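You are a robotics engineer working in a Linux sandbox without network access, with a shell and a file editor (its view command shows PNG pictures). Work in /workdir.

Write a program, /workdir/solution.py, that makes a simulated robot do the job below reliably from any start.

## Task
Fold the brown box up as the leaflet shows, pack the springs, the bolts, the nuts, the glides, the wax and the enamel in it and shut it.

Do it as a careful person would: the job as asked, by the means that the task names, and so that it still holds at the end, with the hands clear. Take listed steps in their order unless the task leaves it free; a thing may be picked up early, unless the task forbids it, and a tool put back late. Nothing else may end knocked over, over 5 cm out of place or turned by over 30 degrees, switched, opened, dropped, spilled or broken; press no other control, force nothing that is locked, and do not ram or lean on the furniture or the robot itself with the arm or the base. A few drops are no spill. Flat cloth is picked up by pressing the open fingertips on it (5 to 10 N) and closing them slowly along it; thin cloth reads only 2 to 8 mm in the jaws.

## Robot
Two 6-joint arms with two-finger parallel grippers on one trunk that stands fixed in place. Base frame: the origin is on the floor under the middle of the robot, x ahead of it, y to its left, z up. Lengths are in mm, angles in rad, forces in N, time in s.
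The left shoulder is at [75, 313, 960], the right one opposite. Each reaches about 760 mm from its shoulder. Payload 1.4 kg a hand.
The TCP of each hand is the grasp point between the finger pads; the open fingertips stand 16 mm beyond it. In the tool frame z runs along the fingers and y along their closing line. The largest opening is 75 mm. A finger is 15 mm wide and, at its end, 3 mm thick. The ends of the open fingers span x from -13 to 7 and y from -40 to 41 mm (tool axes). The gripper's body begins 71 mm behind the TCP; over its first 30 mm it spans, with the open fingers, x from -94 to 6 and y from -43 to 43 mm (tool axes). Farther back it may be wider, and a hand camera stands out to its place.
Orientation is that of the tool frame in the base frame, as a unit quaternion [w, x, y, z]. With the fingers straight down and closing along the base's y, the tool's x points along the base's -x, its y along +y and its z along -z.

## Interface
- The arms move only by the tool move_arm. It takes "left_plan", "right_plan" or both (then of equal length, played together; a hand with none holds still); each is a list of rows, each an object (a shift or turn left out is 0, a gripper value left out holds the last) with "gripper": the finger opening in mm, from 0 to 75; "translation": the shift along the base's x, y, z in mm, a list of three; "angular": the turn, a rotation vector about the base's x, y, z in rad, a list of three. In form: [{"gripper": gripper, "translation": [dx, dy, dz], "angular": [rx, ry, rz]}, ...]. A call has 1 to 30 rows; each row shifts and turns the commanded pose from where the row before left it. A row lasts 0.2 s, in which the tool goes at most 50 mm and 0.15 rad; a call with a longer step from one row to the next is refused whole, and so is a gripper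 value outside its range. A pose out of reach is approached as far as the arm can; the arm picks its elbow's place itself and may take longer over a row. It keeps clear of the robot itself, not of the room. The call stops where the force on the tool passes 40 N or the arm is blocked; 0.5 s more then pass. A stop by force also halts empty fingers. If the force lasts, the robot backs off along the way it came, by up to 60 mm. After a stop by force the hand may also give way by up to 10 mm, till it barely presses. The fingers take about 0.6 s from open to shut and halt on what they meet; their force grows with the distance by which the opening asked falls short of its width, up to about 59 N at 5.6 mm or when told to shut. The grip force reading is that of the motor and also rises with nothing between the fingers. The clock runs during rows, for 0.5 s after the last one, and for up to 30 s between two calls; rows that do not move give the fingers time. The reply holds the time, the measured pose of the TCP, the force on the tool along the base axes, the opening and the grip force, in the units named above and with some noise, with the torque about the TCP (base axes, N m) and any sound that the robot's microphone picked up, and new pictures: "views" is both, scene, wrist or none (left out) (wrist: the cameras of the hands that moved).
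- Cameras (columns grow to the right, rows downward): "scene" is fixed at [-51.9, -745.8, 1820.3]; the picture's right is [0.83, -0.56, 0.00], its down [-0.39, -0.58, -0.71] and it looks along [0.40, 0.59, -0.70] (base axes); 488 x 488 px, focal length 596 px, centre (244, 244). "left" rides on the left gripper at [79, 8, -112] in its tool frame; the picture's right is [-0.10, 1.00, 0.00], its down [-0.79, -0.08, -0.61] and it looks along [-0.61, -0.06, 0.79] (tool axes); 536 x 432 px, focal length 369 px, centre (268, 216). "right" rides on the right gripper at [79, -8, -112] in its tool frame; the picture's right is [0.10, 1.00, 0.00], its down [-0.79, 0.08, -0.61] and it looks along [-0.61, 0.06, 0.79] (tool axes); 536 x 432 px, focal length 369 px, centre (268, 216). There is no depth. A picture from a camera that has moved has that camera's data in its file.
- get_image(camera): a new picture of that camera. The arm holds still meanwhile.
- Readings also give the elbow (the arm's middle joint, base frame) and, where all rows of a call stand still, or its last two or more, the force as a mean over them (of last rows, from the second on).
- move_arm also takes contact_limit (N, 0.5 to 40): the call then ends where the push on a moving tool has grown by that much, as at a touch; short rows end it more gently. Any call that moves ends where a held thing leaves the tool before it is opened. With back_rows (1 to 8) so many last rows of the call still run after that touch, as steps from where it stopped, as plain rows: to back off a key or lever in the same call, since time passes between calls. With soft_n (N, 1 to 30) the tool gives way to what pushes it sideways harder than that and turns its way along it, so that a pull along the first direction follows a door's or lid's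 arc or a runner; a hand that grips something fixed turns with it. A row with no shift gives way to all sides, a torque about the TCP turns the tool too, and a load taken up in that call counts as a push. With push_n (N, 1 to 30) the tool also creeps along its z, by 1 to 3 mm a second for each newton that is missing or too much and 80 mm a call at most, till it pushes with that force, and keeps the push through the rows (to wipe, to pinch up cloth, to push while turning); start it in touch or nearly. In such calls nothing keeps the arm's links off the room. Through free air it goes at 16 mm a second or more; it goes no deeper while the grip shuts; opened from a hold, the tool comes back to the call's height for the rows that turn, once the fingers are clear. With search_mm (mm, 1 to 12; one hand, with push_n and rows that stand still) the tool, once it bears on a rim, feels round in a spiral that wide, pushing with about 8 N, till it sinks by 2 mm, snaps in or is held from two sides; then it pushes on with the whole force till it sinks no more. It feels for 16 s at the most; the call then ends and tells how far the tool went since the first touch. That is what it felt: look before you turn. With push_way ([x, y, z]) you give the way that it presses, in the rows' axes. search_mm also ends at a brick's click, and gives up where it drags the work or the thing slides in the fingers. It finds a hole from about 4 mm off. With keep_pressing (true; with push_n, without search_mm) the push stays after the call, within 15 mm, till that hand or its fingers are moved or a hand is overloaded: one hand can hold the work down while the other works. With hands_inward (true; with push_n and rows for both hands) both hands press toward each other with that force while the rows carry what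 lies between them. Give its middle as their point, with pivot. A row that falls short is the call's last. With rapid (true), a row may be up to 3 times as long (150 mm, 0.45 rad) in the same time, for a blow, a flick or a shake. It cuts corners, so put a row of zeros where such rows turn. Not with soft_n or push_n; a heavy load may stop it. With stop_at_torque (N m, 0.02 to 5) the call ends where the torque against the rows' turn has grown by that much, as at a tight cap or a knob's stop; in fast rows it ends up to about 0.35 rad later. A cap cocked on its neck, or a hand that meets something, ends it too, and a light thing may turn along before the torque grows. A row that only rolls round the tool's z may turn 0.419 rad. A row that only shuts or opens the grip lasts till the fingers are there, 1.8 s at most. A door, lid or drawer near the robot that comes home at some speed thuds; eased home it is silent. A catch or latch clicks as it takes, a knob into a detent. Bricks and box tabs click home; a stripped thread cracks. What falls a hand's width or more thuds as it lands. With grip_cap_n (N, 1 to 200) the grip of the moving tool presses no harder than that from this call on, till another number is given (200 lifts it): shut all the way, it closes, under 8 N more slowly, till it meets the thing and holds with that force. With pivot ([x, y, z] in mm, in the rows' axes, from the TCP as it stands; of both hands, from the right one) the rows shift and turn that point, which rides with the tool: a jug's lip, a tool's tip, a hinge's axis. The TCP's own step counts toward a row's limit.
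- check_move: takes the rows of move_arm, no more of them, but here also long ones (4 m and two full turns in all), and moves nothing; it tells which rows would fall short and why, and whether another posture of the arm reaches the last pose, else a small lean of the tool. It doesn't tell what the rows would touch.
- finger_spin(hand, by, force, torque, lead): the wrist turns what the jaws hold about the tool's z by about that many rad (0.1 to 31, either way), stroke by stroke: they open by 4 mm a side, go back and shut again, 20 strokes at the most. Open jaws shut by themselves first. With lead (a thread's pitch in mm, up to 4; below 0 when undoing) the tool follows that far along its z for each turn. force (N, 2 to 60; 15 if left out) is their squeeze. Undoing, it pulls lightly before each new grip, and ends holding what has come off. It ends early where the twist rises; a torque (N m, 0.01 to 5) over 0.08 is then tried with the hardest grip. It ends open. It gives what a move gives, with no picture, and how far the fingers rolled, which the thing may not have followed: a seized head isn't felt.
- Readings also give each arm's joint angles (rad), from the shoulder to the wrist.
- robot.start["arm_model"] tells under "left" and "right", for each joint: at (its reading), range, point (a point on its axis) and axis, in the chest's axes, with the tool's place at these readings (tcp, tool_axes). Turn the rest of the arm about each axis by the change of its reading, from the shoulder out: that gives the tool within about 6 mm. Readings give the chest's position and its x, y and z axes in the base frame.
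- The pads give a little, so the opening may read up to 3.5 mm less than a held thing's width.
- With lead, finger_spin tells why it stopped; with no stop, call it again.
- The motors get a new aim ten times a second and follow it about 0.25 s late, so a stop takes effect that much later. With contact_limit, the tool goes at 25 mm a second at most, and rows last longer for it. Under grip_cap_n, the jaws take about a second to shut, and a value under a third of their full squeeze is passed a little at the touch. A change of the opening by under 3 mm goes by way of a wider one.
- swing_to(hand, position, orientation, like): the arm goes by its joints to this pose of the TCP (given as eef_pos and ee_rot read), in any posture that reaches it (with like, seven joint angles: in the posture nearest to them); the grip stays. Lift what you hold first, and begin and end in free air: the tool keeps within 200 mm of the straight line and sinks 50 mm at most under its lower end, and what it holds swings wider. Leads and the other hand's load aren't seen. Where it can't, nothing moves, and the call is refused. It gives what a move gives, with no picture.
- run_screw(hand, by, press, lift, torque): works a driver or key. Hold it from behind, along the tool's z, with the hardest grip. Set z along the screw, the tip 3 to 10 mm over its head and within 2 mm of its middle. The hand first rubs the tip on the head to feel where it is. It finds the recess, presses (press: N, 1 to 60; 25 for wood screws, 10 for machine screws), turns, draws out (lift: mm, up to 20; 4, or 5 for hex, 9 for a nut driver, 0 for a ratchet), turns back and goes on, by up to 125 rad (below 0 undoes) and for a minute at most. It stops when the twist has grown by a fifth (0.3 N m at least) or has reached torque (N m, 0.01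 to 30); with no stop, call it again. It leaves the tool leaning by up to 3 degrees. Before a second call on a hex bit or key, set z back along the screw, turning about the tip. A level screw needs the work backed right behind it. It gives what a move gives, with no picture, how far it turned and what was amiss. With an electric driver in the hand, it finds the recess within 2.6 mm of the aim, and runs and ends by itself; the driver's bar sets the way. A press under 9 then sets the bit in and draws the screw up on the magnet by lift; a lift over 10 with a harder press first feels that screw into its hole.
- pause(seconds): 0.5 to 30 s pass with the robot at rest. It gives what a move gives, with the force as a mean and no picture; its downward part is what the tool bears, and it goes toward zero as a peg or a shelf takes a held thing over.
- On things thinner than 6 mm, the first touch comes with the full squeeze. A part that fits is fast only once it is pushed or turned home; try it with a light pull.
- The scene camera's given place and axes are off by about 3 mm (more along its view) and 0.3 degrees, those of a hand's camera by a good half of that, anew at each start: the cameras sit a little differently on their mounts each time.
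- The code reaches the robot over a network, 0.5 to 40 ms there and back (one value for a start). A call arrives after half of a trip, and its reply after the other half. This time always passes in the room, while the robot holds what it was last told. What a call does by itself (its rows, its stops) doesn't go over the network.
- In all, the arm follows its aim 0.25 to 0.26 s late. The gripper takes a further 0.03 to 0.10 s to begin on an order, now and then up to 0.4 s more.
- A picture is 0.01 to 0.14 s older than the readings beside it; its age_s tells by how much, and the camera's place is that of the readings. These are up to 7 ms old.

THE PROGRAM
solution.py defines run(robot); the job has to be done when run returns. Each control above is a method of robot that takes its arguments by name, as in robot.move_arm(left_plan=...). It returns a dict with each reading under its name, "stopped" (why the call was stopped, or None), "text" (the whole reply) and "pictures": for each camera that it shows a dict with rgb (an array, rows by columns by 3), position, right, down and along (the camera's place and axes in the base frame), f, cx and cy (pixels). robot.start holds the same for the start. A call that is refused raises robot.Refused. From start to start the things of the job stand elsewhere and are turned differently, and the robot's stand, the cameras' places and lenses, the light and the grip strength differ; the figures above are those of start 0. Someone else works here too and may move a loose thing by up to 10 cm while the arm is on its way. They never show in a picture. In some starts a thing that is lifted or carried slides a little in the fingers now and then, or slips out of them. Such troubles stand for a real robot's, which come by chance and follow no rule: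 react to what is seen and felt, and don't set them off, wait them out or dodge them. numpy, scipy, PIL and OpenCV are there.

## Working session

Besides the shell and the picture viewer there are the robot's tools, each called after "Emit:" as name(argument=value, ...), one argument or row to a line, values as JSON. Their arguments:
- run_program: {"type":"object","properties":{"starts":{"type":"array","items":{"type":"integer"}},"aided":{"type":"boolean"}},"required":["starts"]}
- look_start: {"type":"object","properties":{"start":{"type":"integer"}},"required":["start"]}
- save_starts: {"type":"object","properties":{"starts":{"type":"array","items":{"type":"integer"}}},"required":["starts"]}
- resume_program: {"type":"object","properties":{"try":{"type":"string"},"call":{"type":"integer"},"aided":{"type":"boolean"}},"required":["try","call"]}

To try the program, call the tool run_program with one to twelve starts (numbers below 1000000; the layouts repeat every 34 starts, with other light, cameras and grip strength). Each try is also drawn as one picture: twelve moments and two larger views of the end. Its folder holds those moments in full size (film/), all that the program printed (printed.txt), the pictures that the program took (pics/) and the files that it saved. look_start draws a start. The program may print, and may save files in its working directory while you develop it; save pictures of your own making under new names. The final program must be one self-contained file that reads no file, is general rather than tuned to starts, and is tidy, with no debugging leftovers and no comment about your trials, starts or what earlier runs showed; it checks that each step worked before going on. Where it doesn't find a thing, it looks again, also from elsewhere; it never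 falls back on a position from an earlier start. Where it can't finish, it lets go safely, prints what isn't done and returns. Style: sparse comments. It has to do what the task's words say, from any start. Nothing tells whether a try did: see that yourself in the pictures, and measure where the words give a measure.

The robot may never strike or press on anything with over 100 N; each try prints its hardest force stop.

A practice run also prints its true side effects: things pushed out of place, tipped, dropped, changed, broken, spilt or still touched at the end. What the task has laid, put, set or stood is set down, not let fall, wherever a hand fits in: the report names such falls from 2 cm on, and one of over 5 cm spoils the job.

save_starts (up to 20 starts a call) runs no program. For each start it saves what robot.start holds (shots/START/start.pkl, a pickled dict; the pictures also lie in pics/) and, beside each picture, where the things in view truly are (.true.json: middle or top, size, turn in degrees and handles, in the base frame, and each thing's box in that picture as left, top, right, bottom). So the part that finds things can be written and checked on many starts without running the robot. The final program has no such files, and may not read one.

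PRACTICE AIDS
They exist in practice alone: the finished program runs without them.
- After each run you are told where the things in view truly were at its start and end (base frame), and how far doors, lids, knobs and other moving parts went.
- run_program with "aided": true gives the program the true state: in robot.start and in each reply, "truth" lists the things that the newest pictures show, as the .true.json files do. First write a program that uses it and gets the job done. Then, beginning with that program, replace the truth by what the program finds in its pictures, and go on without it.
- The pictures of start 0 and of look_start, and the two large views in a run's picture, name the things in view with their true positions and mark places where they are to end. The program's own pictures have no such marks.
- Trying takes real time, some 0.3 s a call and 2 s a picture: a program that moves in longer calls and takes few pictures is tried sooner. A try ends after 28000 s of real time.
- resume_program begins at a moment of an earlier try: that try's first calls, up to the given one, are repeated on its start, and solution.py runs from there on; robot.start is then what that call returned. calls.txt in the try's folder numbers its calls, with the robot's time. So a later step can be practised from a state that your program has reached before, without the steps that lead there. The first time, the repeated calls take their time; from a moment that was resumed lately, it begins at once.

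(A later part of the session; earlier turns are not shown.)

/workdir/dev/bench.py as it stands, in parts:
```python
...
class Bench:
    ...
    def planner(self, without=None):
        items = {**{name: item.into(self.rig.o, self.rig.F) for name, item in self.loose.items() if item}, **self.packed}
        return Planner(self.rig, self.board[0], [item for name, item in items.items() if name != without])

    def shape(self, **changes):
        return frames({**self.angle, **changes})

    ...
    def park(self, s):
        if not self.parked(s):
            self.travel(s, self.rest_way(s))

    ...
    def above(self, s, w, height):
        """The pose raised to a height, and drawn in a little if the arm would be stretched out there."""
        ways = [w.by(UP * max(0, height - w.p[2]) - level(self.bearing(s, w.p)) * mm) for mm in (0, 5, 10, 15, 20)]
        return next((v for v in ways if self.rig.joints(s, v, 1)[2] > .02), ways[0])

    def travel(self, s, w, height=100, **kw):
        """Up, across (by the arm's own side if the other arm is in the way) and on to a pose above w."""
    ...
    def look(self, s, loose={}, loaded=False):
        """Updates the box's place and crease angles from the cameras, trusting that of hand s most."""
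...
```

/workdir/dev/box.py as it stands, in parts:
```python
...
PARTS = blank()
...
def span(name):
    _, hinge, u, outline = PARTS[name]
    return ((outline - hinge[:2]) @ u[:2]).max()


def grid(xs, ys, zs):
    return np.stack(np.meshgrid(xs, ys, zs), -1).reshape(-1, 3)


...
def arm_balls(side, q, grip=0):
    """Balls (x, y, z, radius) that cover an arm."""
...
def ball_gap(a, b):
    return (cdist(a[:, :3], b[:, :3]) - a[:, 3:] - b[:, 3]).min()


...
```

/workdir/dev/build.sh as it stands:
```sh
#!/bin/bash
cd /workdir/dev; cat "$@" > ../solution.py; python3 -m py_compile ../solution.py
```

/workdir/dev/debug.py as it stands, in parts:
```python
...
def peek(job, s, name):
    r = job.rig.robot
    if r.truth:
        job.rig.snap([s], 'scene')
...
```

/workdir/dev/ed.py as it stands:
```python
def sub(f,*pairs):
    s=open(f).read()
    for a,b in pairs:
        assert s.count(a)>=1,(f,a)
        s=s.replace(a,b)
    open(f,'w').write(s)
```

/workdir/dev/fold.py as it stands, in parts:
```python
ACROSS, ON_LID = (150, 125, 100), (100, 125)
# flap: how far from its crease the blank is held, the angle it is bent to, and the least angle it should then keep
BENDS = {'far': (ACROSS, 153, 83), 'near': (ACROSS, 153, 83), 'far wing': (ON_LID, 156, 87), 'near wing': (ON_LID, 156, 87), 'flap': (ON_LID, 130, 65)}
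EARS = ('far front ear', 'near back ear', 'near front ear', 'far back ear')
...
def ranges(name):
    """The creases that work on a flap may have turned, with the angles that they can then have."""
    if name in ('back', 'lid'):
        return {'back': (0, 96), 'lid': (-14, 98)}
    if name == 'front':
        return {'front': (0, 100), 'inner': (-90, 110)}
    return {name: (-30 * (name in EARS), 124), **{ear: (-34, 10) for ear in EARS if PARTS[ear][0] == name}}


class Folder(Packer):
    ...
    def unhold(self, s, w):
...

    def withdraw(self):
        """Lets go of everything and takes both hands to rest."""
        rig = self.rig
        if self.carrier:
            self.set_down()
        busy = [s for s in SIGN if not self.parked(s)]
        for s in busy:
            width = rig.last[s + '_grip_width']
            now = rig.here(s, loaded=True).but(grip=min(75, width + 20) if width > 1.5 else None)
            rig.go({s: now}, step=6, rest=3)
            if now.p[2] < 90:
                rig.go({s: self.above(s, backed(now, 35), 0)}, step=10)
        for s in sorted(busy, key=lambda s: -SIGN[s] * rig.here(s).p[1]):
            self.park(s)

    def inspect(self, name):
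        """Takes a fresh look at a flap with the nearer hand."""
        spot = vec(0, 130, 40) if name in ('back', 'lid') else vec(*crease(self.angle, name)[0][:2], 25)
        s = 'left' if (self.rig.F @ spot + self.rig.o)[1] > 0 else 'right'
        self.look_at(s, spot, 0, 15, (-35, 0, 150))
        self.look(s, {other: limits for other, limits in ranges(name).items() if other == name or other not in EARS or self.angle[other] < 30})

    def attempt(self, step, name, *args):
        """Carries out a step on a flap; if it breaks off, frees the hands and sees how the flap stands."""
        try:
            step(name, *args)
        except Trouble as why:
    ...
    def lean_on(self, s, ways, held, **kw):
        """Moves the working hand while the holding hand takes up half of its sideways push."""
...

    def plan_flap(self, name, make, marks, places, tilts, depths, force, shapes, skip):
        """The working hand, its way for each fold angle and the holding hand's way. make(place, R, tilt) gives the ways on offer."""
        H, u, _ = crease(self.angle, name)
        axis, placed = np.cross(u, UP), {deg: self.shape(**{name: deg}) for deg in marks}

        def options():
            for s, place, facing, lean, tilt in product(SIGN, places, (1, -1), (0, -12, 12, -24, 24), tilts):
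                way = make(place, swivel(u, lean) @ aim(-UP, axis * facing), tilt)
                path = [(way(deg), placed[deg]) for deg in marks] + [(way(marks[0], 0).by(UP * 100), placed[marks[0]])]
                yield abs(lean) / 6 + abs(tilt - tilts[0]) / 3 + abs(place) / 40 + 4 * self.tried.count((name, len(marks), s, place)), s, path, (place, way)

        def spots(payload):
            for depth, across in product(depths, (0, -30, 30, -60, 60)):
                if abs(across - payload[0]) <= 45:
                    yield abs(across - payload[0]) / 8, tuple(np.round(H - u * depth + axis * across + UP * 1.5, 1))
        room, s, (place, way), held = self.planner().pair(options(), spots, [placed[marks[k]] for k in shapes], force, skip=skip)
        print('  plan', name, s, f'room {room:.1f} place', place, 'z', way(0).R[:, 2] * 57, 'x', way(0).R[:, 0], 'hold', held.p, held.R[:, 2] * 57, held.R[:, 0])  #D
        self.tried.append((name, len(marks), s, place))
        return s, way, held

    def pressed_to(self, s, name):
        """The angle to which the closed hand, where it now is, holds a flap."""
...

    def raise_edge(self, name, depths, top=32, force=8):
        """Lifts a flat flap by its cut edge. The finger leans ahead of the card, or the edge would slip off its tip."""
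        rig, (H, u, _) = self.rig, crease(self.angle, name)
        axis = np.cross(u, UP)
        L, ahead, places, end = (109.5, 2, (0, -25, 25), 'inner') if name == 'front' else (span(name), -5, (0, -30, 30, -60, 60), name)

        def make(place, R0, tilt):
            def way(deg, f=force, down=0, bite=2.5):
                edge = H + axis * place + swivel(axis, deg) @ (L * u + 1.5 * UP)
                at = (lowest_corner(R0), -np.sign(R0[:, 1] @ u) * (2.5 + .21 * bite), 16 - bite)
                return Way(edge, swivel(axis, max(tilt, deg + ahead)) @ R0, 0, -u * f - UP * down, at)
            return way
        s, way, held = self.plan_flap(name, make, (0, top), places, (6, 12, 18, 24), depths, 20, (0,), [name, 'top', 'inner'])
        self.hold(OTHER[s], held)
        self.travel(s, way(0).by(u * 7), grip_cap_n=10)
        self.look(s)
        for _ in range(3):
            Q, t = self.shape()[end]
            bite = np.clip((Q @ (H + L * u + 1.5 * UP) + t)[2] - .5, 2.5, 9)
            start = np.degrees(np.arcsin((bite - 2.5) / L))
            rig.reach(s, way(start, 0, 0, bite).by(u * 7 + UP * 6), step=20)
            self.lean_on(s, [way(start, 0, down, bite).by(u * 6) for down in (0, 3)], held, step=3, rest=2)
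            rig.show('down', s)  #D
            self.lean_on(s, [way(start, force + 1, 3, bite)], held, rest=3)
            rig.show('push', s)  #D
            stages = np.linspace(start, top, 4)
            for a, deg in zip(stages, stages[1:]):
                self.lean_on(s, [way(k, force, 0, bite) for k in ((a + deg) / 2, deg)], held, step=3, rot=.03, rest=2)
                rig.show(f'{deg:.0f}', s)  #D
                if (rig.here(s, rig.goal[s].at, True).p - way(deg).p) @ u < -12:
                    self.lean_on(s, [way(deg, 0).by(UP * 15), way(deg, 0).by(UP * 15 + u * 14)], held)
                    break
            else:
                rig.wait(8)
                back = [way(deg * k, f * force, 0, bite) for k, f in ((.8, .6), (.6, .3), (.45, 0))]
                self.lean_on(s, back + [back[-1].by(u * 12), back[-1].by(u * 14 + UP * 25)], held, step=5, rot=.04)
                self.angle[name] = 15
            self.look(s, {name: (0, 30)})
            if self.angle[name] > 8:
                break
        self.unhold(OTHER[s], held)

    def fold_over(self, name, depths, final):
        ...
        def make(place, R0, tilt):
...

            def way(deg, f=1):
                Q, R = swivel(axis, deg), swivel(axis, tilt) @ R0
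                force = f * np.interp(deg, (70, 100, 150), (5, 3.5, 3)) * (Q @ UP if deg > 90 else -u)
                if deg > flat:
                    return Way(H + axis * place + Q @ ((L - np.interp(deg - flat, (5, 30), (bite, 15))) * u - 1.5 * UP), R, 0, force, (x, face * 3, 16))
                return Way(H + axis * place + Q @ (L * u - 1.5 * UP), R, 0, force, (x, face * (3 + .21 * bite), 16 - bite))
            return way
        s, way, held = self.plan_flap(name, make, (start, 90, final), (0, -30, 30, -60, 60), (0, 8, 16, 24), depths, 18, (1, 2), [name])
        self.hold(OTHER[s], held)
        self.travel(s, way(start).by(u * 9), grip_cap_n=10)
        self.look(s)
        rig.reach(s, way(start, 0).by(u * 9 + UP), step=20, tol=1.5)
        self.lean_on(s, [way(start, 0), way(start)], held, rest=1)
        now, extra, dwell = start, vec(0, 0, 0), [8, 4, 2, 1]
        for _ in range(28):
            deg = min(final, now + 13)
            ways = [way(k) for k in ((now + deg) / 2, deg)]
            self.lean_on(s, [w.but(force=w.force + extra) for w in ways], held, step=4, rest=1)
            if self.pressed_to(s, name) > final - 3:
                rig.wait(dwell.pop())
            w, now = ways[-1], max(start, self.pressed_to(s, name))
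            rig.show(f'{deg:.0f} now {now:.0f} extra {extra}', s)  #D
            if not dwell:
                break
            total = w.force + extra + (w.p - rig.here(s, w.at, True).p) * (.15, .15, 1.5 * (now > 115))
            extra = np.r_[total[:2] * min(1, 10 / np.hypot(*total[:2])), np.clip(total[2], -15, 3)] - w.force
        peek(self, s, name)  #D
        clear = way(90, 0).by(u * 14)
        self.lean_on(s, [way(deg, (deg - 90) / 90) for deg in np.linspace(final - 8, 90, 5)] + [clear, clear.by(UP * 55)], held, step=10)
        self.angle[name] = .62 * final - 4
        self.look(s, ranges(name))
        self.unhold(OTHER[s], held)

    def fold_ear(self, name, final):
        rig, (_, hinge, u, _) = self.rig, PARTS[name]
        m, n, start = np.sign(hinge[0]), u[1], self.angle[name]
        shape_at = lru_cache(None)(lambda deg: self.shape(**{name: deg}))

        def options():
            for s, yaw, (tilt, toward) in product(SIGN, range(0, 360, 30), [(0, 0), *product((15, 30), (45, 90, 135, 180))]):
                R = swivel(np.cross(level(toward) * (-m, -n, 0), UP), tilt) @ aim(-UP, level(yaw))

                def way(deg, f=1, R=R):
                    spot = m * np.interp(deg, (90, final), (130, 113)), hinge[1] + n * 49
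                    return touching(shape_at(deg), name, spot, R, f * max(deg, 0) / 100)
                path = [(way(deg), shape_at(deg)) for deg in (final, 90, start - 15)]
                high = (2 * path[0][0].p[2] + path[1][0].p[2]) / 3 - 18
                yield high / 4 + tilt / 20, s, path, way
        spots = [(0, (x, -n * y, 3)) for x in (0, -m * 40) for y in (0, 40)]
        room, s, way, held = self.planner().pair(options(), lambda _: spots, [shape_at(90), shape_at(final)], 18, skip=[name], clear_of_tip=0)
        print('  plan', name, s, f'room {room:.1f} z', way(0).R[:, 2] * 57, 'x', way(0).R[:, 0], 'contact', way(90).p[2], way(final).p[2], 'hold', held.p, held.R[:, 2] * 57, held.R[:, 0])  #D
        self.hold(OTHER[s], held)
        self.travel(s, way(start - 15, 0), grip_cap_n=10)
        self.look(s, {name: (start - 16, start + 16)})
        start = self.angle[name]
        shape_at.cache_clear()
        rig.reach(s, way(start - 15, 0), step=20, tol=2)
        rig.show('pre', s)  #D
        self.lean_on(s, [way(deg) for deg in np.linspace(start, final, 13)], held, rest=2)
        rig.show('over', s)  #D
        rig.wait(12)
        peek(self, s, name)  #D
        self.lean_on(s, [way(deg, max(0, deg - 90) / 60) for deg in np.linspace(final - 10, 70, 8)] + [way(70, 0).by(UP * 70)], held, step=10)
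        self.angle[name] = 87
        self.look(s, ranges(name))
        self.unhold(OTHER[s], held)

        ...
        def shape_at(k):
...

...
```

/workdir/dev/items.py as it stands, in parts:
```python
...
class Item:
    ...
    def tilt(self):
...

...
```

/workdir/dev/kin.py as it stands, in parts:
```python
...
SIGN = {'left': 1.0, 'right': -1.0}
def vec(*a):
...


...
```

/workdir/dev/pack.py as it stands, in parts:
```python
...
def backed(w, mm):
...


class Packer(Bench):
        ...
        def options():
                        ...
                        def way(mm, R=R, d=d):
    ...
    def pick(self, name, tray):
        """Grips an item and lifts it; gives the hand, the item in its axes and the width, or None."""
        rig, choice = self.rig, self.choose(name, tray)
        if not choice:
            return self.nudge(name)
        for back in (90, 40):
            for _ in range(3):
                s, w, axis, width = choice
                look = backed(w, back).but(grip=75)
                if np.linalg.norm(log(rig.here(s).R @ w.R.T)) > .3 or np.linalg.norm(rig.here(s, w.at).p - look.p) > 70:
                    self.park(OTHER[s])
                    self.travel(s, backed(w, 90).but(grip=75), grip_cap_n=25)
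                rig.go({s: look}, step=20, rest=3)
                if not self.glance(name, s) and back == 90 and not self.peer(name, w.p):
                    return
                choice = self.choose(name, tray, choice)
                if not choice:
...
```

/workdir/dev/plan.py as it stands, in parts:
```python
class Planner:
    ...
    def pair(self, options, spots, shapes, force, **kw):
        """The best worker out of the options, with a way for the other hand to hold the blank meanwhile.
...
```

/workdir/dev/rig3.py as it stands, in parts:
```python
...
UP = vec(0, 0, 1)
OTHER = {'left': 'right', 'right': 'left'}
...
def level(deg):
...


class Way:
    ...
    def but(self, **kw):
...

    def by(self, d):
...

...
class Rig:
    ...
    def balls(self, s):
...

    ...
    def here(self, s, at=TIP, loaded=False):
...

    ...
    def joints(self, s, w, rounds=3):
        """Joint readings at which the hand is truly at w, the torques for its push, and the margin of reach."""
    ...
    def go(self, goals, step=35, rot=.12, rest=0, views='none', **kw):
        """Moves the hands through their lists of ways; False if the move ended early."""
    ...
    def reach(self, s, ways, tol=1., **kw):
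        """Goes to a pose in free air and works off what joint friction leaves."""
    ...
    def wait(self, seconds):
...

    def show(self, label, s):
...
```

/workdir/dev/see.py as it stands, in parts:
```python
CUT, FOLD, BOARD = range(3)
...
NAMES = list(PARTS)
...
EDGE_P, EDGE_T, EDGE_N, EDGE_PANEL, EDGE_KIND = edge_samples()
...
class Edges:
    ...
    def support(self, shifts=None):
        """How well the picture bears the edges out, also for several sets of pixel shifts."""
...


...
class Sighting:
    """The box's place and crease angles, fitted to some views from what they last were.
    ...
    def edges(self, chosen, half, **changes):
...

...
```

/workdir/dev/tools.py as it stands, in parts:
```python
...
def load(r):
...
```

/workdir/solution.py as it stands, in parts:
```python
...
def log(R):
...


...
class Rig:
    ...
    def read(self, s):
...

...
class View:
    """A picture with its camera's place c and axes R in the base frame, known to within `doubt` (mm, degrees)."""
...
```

```bash
cd /workdir/dev; cp fold.py old/fold055.py; cp pack.py old/pack055.py; cp bench.py old/bench055.py; python3 - <<'E'
from ed import sub
sub('fold.py',
("""BENDS = {'far': (ACROSS, 153, 83), 'near': (ACROSS, 153, 83), 'far wing': (ON_LID, 156, 87), 'near wing': (ON_LID, 156, 87), 'flap': (ON_LID, 130, 65)}""",
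 """BENDS = {'far': (ACROSS, 143, 78), 'near': (ACROSS, 143, 78), 'far wing': (ON_LID, 156, 87), 'near wing': (ON_LID, 156, 87), 'flap': (ON_LID, 130, 65)}"""),
("""    return {name: (-30 * (name in EARS), 124), **{ear: (-34, 10) for ear in EARS if PARTS[ear][0] == name}}
""","""    return {name: (-50 * (name in EARS), 124), **{ear: (-46, 10) for ear in EARS if PARTS[ear][0] == name}}


def places_on(name):
    \"\"\"Where along a flap's edge a finger can work.\"\"\"
    return (0, -25, 25) if name == 'front' else (0, -20, 20, -38, 38) if 'wing' in name else (0, -30, 30, -60, 60)
"""),
# withdraw
("""        for s in sorted(busy, key=lambda s: -SIGN[s] * rig.here(s).p[1]):
            self.park(s)
""","""        for s in sorted(busy, key=lambda s: -SIGN[s] * rig.here(s).p[1]):
            self.edge_away(s)
            self.park(s)

    def edge_away(self, s):
        \"\"\"Moves a hand up and outward in short steps till it is well clear of the other arm.\"\"\"
        rig = self.rig
        for _ in range(5):
            other, now = rig.balls(OTHER[s]), rig.here(s)
            if ball_gap(rig.balls(s), other) > 25:
                break
            steps = [now.by(d) for d in grid((-15, 0, 15), (0, 20 * SIGN[s]), (5, 20)) if rig.joints(s, now.by(d), 1)[2] > 0]
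            rig.go({s: max(steps, key=lambda w: ball_gap(arm_balls(s, rig.joints(s, w, 1)[0]), other), default=now)}, step=10, rest=1)
"""),
("""            if now.p[2] < 90:
                rig.go({s: self.above(s, backed(now, 35), 0)}, step=10)
""","""            if now.p[2] < 90:
                with suppress(Trouble):
                    rig.go({s: self.above(s, backed(now, 35), 0)}, step=10)
"""),
# raise_edge
("""        L, ahead, places, end = (109.5, 2, (0, -25, 25), 'inner') if name == 'front' else (span(name), -5, (0, -30, 30, -60, 60), name)
""","""        L, ahead, end = (109.5, 2, 'inner') if name == 'front' else (span(name), -5, name)
"""),
("""        s, way, held = self.plan_flap(name, make, (0, top), places, (6, 12, 18, 24), depths, 20, (0,), [name, 'top', 'inner'])
""","""        s, way, held = self.plan_flap(name, make, (0, top), {6: 0, 12: 2, 18: 7, 24: 14}, depths, 20, (0,), [name, 'top', 'inner'])
"""),
("""        for _ in range(3):
            Q, t = self.shape()[end]
""","""        for push in (force, force + 1.5, force + 3):
            Q, t = self.shape()[end]
"""),
("way(start, force + 1, 3, bite)","way(start, push + 1, 3, bite)"),
("way(k, force, 0, bite) for k in ((a + deg) / 2, deg)","way(k, push, 0, bite) for k in ((a + deg) / 2, deg)"),
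("""                    self.lean_on(s, [way(deg, 0).by(UP * 15), way(deg, 0).by(UP * 15 + u * 14)], held)
                    break
""","""                    self.lean_on(s, [way(deg, 0).by(UP * 15), way(deg, 0).by(UP * 15 + u * 14)], held)
                    self.look(s)
                    break
"""),
("""                back = [way(deg * k, f * force, 0, bite) for k, f in ((.8, .6), (.6, .3), (.45, 0))]
""","""                back = [way(deg * k, f * push, 0, bite) for k, f in ((.8, .6), (.6, .3), (.45, 0))]
"""),
("""                self.angle[name] = 15
            self.look(s, {name: (0, 30)})
            if self.angle[name] > 8:
                break
        self.unhold(OTHER[s], held)
""","""                self.angle[name] = 11 if name == 'front' else 15
                self.look(s, {name: (9, 21)})
                self.angle[name] = max(self.angle[name], 9)
                break
        self.unhold(OTHER[s], held)
"""),
("""    def plan_flap(self, name, make, marks, places, tilts, depths, force, shapes, skip):
        \"\"\"The working hand, its way for each fold angle and the holding hand's way. make(place, R, tilt) gives the ways on offer.\"\"\"
""","""    def plan_flap(self, name, make, marks, tilts, depths, force, shapes, skip):
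        \"\"\"The working hand, its way for each fold angle and the holding hand's way.

        make(place, R, tilt) gives the ways on offer; tilts has the cost of each tilt.\"\"\"
"""),
("product(SIGN, places, (1, -1), (0, -12, 12, -24, 24), tilts)","product(SIGN, places_on(name), (1, -1), (0, -12, 12, -24, 24), tilts)"),
("abs(lean) / 6 + abs(tilt - tilts[0]) / 3 + abs(place) / 40","abs(lean) / 6 + tilts[tilt] + abs(place) / 40"),
# fold_over
("""(start, 90, final), (0, -30, 30, -60, 60), (0, 8, 16, 24), depths, 18, (1, 2), [name])""","""(start, 90, final), {0: 0, 8: 2.5, 16: 5.5, 24: 9}, depths, 18, (1, 2), [name])"""),
("""        now, extra, dwell = start, vec(0, 0, 0), [8, 4, 2, 1]
        for _ in range(28):
            deg = min(final, now + 13)
            ways = [way(k) for k in ((now + deg) / 2, deg)]
            self.lean_on(s, [w.but(force=w.force + extra) for w in ways], held, step=4, rest=1)
            if self.pressed_to(s, name) > final - 3:
                rig.wait(dwell.pop())
            w, now = ways[-1], max(start, self.pressed_to(s, name))
            rig.show(f'{deg:.0f} now {now:.0f} extra {extra}', s)  #D
            if not dwell:
                break
            total = w.force + extra + (w.p - rig.here(s, w.at, True).p) * (.15, .15, 1.5 * (now > 115))
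            extra = np.r_[total[:2] * min(1, 10 / np.hypot(*total[:2])), np.clip(total[2], -15, 3)] - w.force
        peek(self, s, name)  #D
        clear = way(90, 0).by(u * 14)
        self.lean_on(s, [way(deg, (deg - 90) / 90) for deg in np.linspace(final - 8, 90, 5)] + [clear, clear.by(UP * 55)], held, step=10)
        self.angle[name] = .62 * final - 4
""","""        now, deg, lead, extra, dwell = start, start, 0, vec(0, 0, 0), [8, 4, 2, 1]
        for _ in range(24):
            was, deg = deg, np.clip(now + 14, deg, min(final, deg + (14 if deg < 115 else 10)))
            ways = [way(k + lead) for k in ((was + deg) / 2, deg)]
            self.lean_on(s, [w.but(force=w.force + extra) for w in ways], held, step=4, rest=1 + (deg > 115))
            if self.pressed_to(s, name) > final - 3:
                rig.wait(dwell.pop())
            w, now = ways[-1], self.pressed_to(s, name)
            lag = w.p - rig.here(s, w.at, True).p
            rig.show(f'{deg:.0f} now {now:.0f} extra {extra} lead {lead:.0f}', s)  #D
            if not dwell or lag @ u > 24:
                break
            if deg > 115 and now > 105:
                lead = np.clip(lead + .5 * (deg - now), -10, 14)
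            else:
                now, total = max(now, deg - 6), w.force + extra + lag * (.15, .15, 0)
                extra = total * min(1, 10 / np.hypot(*total[:2])) ** vec(1, 1, 0) - w.force
        peek(self, s, name)  #D
        clear = way(90, 0).by(u * 14)
        if lag @ u > 24:
            self.lean_on(s, [rig.here(s).by(UP * 70), clear.by(UP * 55)], held, step=10)
        else:
            self.lean_on(s, [way(k, (k - 90) / 90) for k in np.linspace(deg - 8, 90, 5)] + [clear, clear.by(UP * 55)], held, step=10)
        self.angle[name] = .62 * deg - 4
"""),
# ears
("""        m, n, start = np.sign(hinge[0]), u[1], self.angle[name]
""","""        m, n, start = np.sign(hinge[0]), u[1], -56
"""),
("""                path = [(way(deg), shape_at(deg)) for deg in (final, 90, start - 15)]
                high = (2 * path[0][0].p[2] + path[1][0].p[2]) / 3 - 18
                yield high / 4 + tilt / 20, s, path, way
""","""                path = [(way(deg), shape_at(deg)) for deg in (final, 90, 10, start)]
                high = np.average([w.p[2] for w, _ in path], weights=(4, 2, 3, 0)) - 20
                yield high / 3.5 + tilt / 20 + 3 * self.tried.count((name, s, yaw)), s, path, (yaw, way)
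"""),
("""        room, s, way, held = self.planner().pair(options(), lambda _: spots, [shape_at(90), shape_at(final)], 18, skip=[name], clear_of_tip=0)
""","""        room, s, (yaw, way), held = self.planner().pair(options(), lambda _: spots, [shape_at(90), shape_at(final)], 18, skip=[name], clear_of_tip=0)
        self.tried.append((name, s, yaw))
"""),
("""'contact', way(90).p[2], way(final).p[2],""","""'contact', vec(way(10).p[2], way(90).p[2], way(final).p[2]),"""),
("""        self.travel(s, way(start - 15, 0), grip_cap_n=10)
        self.look(s, {name: (start - 16, start + 16)})
        start = self.angle[name]
        shape_at.cache_clear()
        rig.reach(s, way(start - 15, 0), step=20, tol=2)
        rig.show('pre', s)  #D
        self.lean_on(s, [way(deg) for deg in np.linspace(start, final, 13)], held, rest=2)
""","""        self.travel(s, way(start), grip_cap_n=10)
        self.look(s)
        shape_at.cache_clear()
        rig.reach(s, way(start), step=20, tol=2)
        rig.show('pre', s)  #D
        self.lean_on(s, [way(deg) for deg in np.linspace(start, final, 16)[1:]], held, rest=2)
"""),
)
E
grep -n "import" kin.py build.sh; cat /tmp/replay.txt
```

```text
kin.py:1:import re
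kin.py:2:from copy import copy
kin.py:3:from functools import lru_cache
kin.py:4:from itertools import product
kin.py:6:import numpy as np
kin.py:7:import cv2
kin.py:8:from scipy.ndimage import gaussian_filter1d as smooth
kin.py:9:from scipy.optimize import least_squares
kin.py:10:from scipy.spatial.distance import cdist
kin.py:11:from scipy.spatial.transform import Rotation as Rot
1 47 728 729 ok
```

```bash
sleep 540; cat /tmp/replay.txt
```

```text
1 47 728 729 ok
18 64 906 907 ok
11 52 707 708 ok
6 63 860 861 ok
2 63 894 895 ok
14 58 770 771 ok
```

```bash
cd /workdir/dev; cat > lk.py <<'E'
import sys,glob,pickle,time
from tools import load,sheet
exec(open('/workdir/solution.py').read())
np.set_printoptions(precision=1,suppress=True,linewidth=200)
def looks(f,pics=True):
    run,k=f.split('/')[-1][:-4].split('_')
    D=pickle.load(open(f,'rb'))
    P={n:o.get('pictures') for n,name,_,o in load(f'{run}_start{k}') if name!='mark'} if pics else None
    for d in D:
        d['k']=k
        if pics: d['mk']=lambda d=d:[View(P[n][cam],c,R,doubt,arms) for n,cam,c,R,doubt,arms in d['views']]
    return D
def err(d,o,F): return np.r_[(o-d['to'])[:2],np.degrees(log(F@d['tF'].T)[2])]
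E
python3 - <<'E'
exec(open('/workdir/dev/lk.py').read())
rows=[]
for f in sorted(glob.glob('/workdir/dev/looks/055_*.pkl')):
    for d in looks(f,False):
        e=err(d,*d['got'][:2]);rows.append((np.hypot(*e[:2]),d['got'][3],d['got'][4],d['k'],d['n'],e,err(d,d['o'],d['F'])))
A=np.array([r[:3] for r in rows]);good=A[:,0]<6
print(len(A),good.sum(),'share pct good',np.percentile(A[good,2],[1,5,10,25,50])*100,'points',np.percentile(A[good,1],[1,5,10,25,50]),'err',np.percentile(A[good,0],[50,90,99]))
for r in rows:
    if r[0]>=6: print(r[3],r[4],round(r[1]),round(r[2],2),r[5],'prior',r[6])
E
cat /tmp/replay.txt
```

```text
347 336 share pct good [48.7 55.8 61.8 70.9 78.4] points [ 70.8  83.5  93.9 115.6 144.7] err [1.6 3.3 5.1]
18 370 113 0.52 [  4.2 -21.1   0.7] prior [  7.1 -22.2   0.5]
18 399 115 0.47 [  3.7 -20.7   0.6] prior [  4.2 -21.1   0.7]
18 427 97 0.42 [  3.4 -19.    0.7] prior [  3.7 -20.7   0.6]
6 175 137 0.5 [  3.2 -20.8  -0.5] prior [ -1.4 -16.1   0.9]
6 182 163 0.61 [  1.2 -10.9  -0.3] prior [  3.2 -16.8  -0.5]
6 780 97 0.76 [ 2.8 -8.9 -0.6] prior [-0.5 -7.3 -0.7]
6 784 80 0.76 [ 4.1 -5.8  0.2] prior [ 1.8 -8.9 -0.6]
6 797 127 0.58 [ 4.4 -9.  -0.4] prior [ 4.1 -5.8  0.2]
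6 813 101 0.59 [  1.5 -10.8  -0.2] prior [  4.9 -15.1  -1.3]
6 826 143 0.68 [ 2.5 -6.6 -0.2] prior [  1.5 -12.8  -0.2]
6 857 114 0.66 [ 0.2 10.   0.5] prior [1.1 3.5 1.3]
1 47 728 729 ok
18 64 906 907 ok
11 52 707 708 ok
6 63 860 861 ok
2 63 894 895 ok
14 58 770 771 ok
```

```bash
cd /workdir/dev; export OMP_NUM_THREADS=1 OPENBLAS_NUM_THREADS=1; cat > t36.py <<'E'
exec(open('/workdir/dev/lk.py').read())
rng=np.random.default_rng(0)
for k in ('18','6'):
  D=looks(f'/workdir/dev/looks/055_{k}.pkl')
  for i,d in enumerate(D):
    bad=np.hypot(*err(d,*d['got'][:2])[:2])>6
    if not bad and i%5: continue
    V=d['mk']();out=[]
    for shift in ([0] if bad else [0,1]):
        o=d['o']+shift*level(rng.uniform(0,360))*20
        for stray in (7,26):
            t=time.time();s=Sighting(V,o,d['F'],d['got'][2],{},d['free'],stray);e=err(d,s.o,s.F)
            out.append(f'{np.hypot(*e[:2]):4.1f} p{s.points:.0f} {s.share:.2f}')
    print(k,d['n'],'BAD' if bad else '   ',' | '.join(out),f'{time.time()-t:.1f}s')
E
python3 t36.py; cat /tmp/replay.txt | tail -3
```

```text
18 40      0.5 p278 0.91 |  0.5 p278 0.91 | 22.0 p143 0.48 |  0.6 p279 0.91 0.7s
18 86      2.8 p197 0.71 |  2.7 p200 0.72 | 11.2 p140 0.48 |  2.6 p194 0.70 0.4s
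18 160      0.9 p181 0.78 |  0.7 p180 0.78 | 14.2 p72 0.28 |  0.8 p180 0.78 0.4s
18 209      1.3 p139 0.75 |  1.0 p141 0.76 | 16.6 p74 0.36 |  1.0 p139 0.74 0.3s
18 262      0.7 p199 0.65 |  0.6 p203 0.66 |  7.7 p188 0.60 |  0.7 p202 0.66 0.4s
18 370 BAD 21.7 p118 0.51 |  3.5 p188 0.85 0.6s
18 399 BAD 21.1 p115 0.46 |  1.8 p225 0.87 0.5s
18 427 BAD 19.3 p98 0.42 |  2.4 p193 0.84 0.4s
18 456      3.6 p187 0.76 |  2.8 p185 0.76 | 42.7 p119 0.51 |  3.8 p184 0.75 0.5s
18 552      3.3 p127 0.85 |  4.3 p125 0.83 | 15.7 p61 0.39 |  4.2 p125 0.83 0.7s
18 596      3.3 p121 0.66 |  2.6 p121 0.68 | 14.8 p63 0.37 |  4.1 p121 0.66 0.4s
18 645      3.8 p129 0.76 |  3.5 p131 0.78 | 23.5 p53 0.31 |  3.6 p130 0.77 0.3s
18 696      2.2 p137 0.78 |  1.0 p136 0.78 | 12.4 p66 0.39 |  0.7 p115 0.67 0.6s
18 772      4.3 p109 0.85 |  2.5 p105 0.83 | 12.6 p48 0.40 |  2.4 p106 0.84 0.5s
18 822      3.3 p102 0.84 |  3.9 p101 0.83 | 20.4 p59 0.46 |  3.7 p102 0.84 0.5s
18 891      1.7 p225 0.84 |  1.7 p225 0.84 | 10.1 p140 0.52 |  1.8 p225 0.84 0.5s
6 29      3.0 p196 0.70 |  3.0 p196 0.70 | 20.3 p142 0.51 |  2.8 p196 0.69 0.4s
6 75      2.3 p200 0.88 |  2.4 p198 0.87 |  2.5 p196 0.86 |  0.7 p191 0.84 0.4s
6 149      1.5 p166 0.78 |  1.5 p165 0.78 | 12.4 p95 0.48 |  1.5 p161 0.76 0.4s
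6 175 BAD 21.1 p151 0.50 |  1.0 p214 0.84 0.5s
6 182 BAD 11.4 p173 0.58 |  2.1 p247 0.83 0.5s
6 189      0.2 p212 0.80 |  0.3 p213 0.81 | 22.2 p70 0.27 |  0.3 p215 0.80 0.4s
6 230      2.4 p143 0.84 |  2.5 p141 0.82 |  7.1 p89 0.49 |  2.0 p144 0.85 0.3s
6 274      1.7 p205 0.85 |  2.0 p206 0.85 | 10.0 p102 0.45 |  1.5 p204 0.85 0.4s
6 400      1.2 p163 0.84 |  1.3 p164 0.85 | 10.1 p86 0.40 |  1.2 p163 0.84 0.3s
6 517      1.8 p130 0.82 |  2.0 p130 0.82 | 21.5 p72 0.41 |  1.7 p129 0.81 0.4s
6 580      0.4 p114 0.46 |  4.8 p123 0.50 | 29.0 p79 0.30 | 33.4 p95 0.35 0.6s
6 654      2.9 p109 0.72 |  3.2 p108 0.72 | 24.5 p79 0.55 | 12.3 p79 0.51 0.5s
6 732      3.4 p116 0.70 |  3.7 p118 0.71 | 16.2 p73 0.39 |  3.9 p119 0.71 0.5s
6 780 BAD  9.3 p100 0.76 |  9.3 p100 0.75 0.4s
6 784 BAD  6.7 p83 0.74 |  7.1 p84 0.76 0.5s
6 797 BAD  9.8 p134 0.60 |  9.4 p134 0.60 0.3s
6 813 BAD 10.8 p106 0.62 |  9.6 p167 0.78 0.5s
6 826 BAD  6.8 p138 0.67 |  6.5 p132 0.64 0.4s
6 840      3.2 p100 0.61 |  3.7 p107 0.65 | 22.2 p104 0.62 |  4.1 p106 0.64 0.5s
6 857 BAD  9.3 p121 0.69 | 11.3 p123 0.70 0.4s
6 63 860 861 ok
2 63 894 895 ok
14 58 770 771 ok
```

```bash
cd /workdir/dev; export OMP_NUM_THREADS=1 OPENBLAS_NUM_THREADS=1; cat > t37.py <<'E'
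exec(open('/workdir/dev/lk.py').read())
def one(k):
  D=looks(f'/workdir/dev/looks/055_{k}.pkl');out=[]
  for i,d in enumerate(D):
    L=list(d['loose'])
    if len(L)==1 and L[0] in EARS and d['loose'][L[0]][1]==124:
        n=L[0];V=d['mk']()
        s=Sighting(V,*d['got'][:2],{**d['got'][2],n:87},{},d['free'],7)
        own=(EDGE_KIND==CUT)&(EDGE_PANEL==NAMES.index(n))
        tr=np.arange(-66,125,2.);per=np.array([[e.support() for e in s.edges(own,1,**{n:deg})] for deg in tr]);sup=per.sum(1)
        a=sup[(tr>72)&(tr<104)].max();b=sup[(tr<=62)|(tr>=112)].max();bb=tr[np.where((tr<=62)|(tr>=112),sup,-99).argmax()]
        out.append(f"{k} {d['n']} {n:15s} true {d['true'][n]:6.1f}{' ' if n in d['fresh'] else '?'} side {d['true'][n.split()[0]]:.0f}  in {a:4.1f}@{tr[np.where((tr>72)&(tr<104),sup,-99).argmax()]:.0f}  else {b:4.1f}@{bb:.0f}")
  return '\n'.join(out)
from multiprocessing import Pool
print('\n'.join(Pool(2).map(one,sys.argv[1:],1)))
E
python3 t37.py 1 11 6 2 14 18; cat /tmp/replay.txt | tail -4
```

```text
1 153 far front ear   true   89.7  side 90  in  6.6@90  else -0.8@62
1 168 near back ear   true   86.5  side 83  in  5.8@86  else  2.6@2
1 184 near front ear  true   87.9  side 83  in  5.5@86  else  1.2@-2
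1 202 far back ear    true  -41.3  side 90  in -1.0@90  else  5.7@-42
11 143 far front ear   true  -42.9  side 95  in  0.1@90  else  6.8@-44
11 167 near back ear   true  -45.5  side 83  in -2.2@88  else  4.7@-44
11 179 near back ear   true   89.6  side 86  in  4.5@90  else  0.9@0
11 195 near front ear  true   91.3  side 92  in  5.5@92  else  0.1@0
11 210 far back ear    true  -42.7  side 95  in -0.6@90  else  5.4@-44
6 156 far front ear   true  -41.9  side 95  in  0.9@90  else  7.3@-42
6 175 near back ear   true    2.6  side 90  in -2.8@90  else  0.3@4
6 189 near back ear   true   84.7  side 87  in  3.3@84  else  1.4@2
6 208 near front ear  true   90.9  side 86  in  4.3@92  else  2.5@2
6 223 far back ear    true  -41.7  side 95  in -1.1@90  else  3.8@-44
6 238 far back ear    true  -41.7  side 94  in -1.2@88  else  3.5@-42
6 252 far back ear    true  -41.9  side 85  in -2.3@102  else  1.4@-52
2 197 far front ear   true  -40.8  side 95  in -1.1@90  else  5.7@-40
2 212 near back ear   true   88.2  side 86  in  3.7@88  else -1.2@-2
2 230 near front ear  true   91.4  side 86  in  3.5@90  else  1.6@0
2 245 far back ear    true  -40.6  side 94  in -3.6@84  else  5.2@-42
2 261 far back ear    true  -41.2  side 92  in -3.4@80  else  5.3@-44
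2 279 far back ear    true  -41.2  side 92  in -3.7@90  else  4.8@-44
14 144 far front ear   true  -38.8  side 94  in -0.7@96  else  7.5@-38
14 161 far front ear   true   89.1  side 90  in  5.8@90  else -0.6@60
14 185 near back ear   true    3.1  side 91  in -1.9@88  else  5.6@2
14 204 near back ear   true    3.1  side 91  in -1.8@88  else  6.0@2
14 222 near back ear   true   15.5  side 91  in -1.7@88  else  5.1@16
18 160 far front ear   true  -31.7  side 82  in -0.3@100  else  7.6@-32
18 181 near back ear   true   85.4  side 88  in  3.0@86  else  0.3@2
18 199 near front ear  true   91.3  side 87  in  3.7@92  else  1.5@0
18 216 far back ear    true   -2.6  side 93  in -1.9@88  else  4.5@-2
11 52 707 708 ok
6 63 860 861 ok
2 63 894 895 ok
14 58 770 771 ok
```

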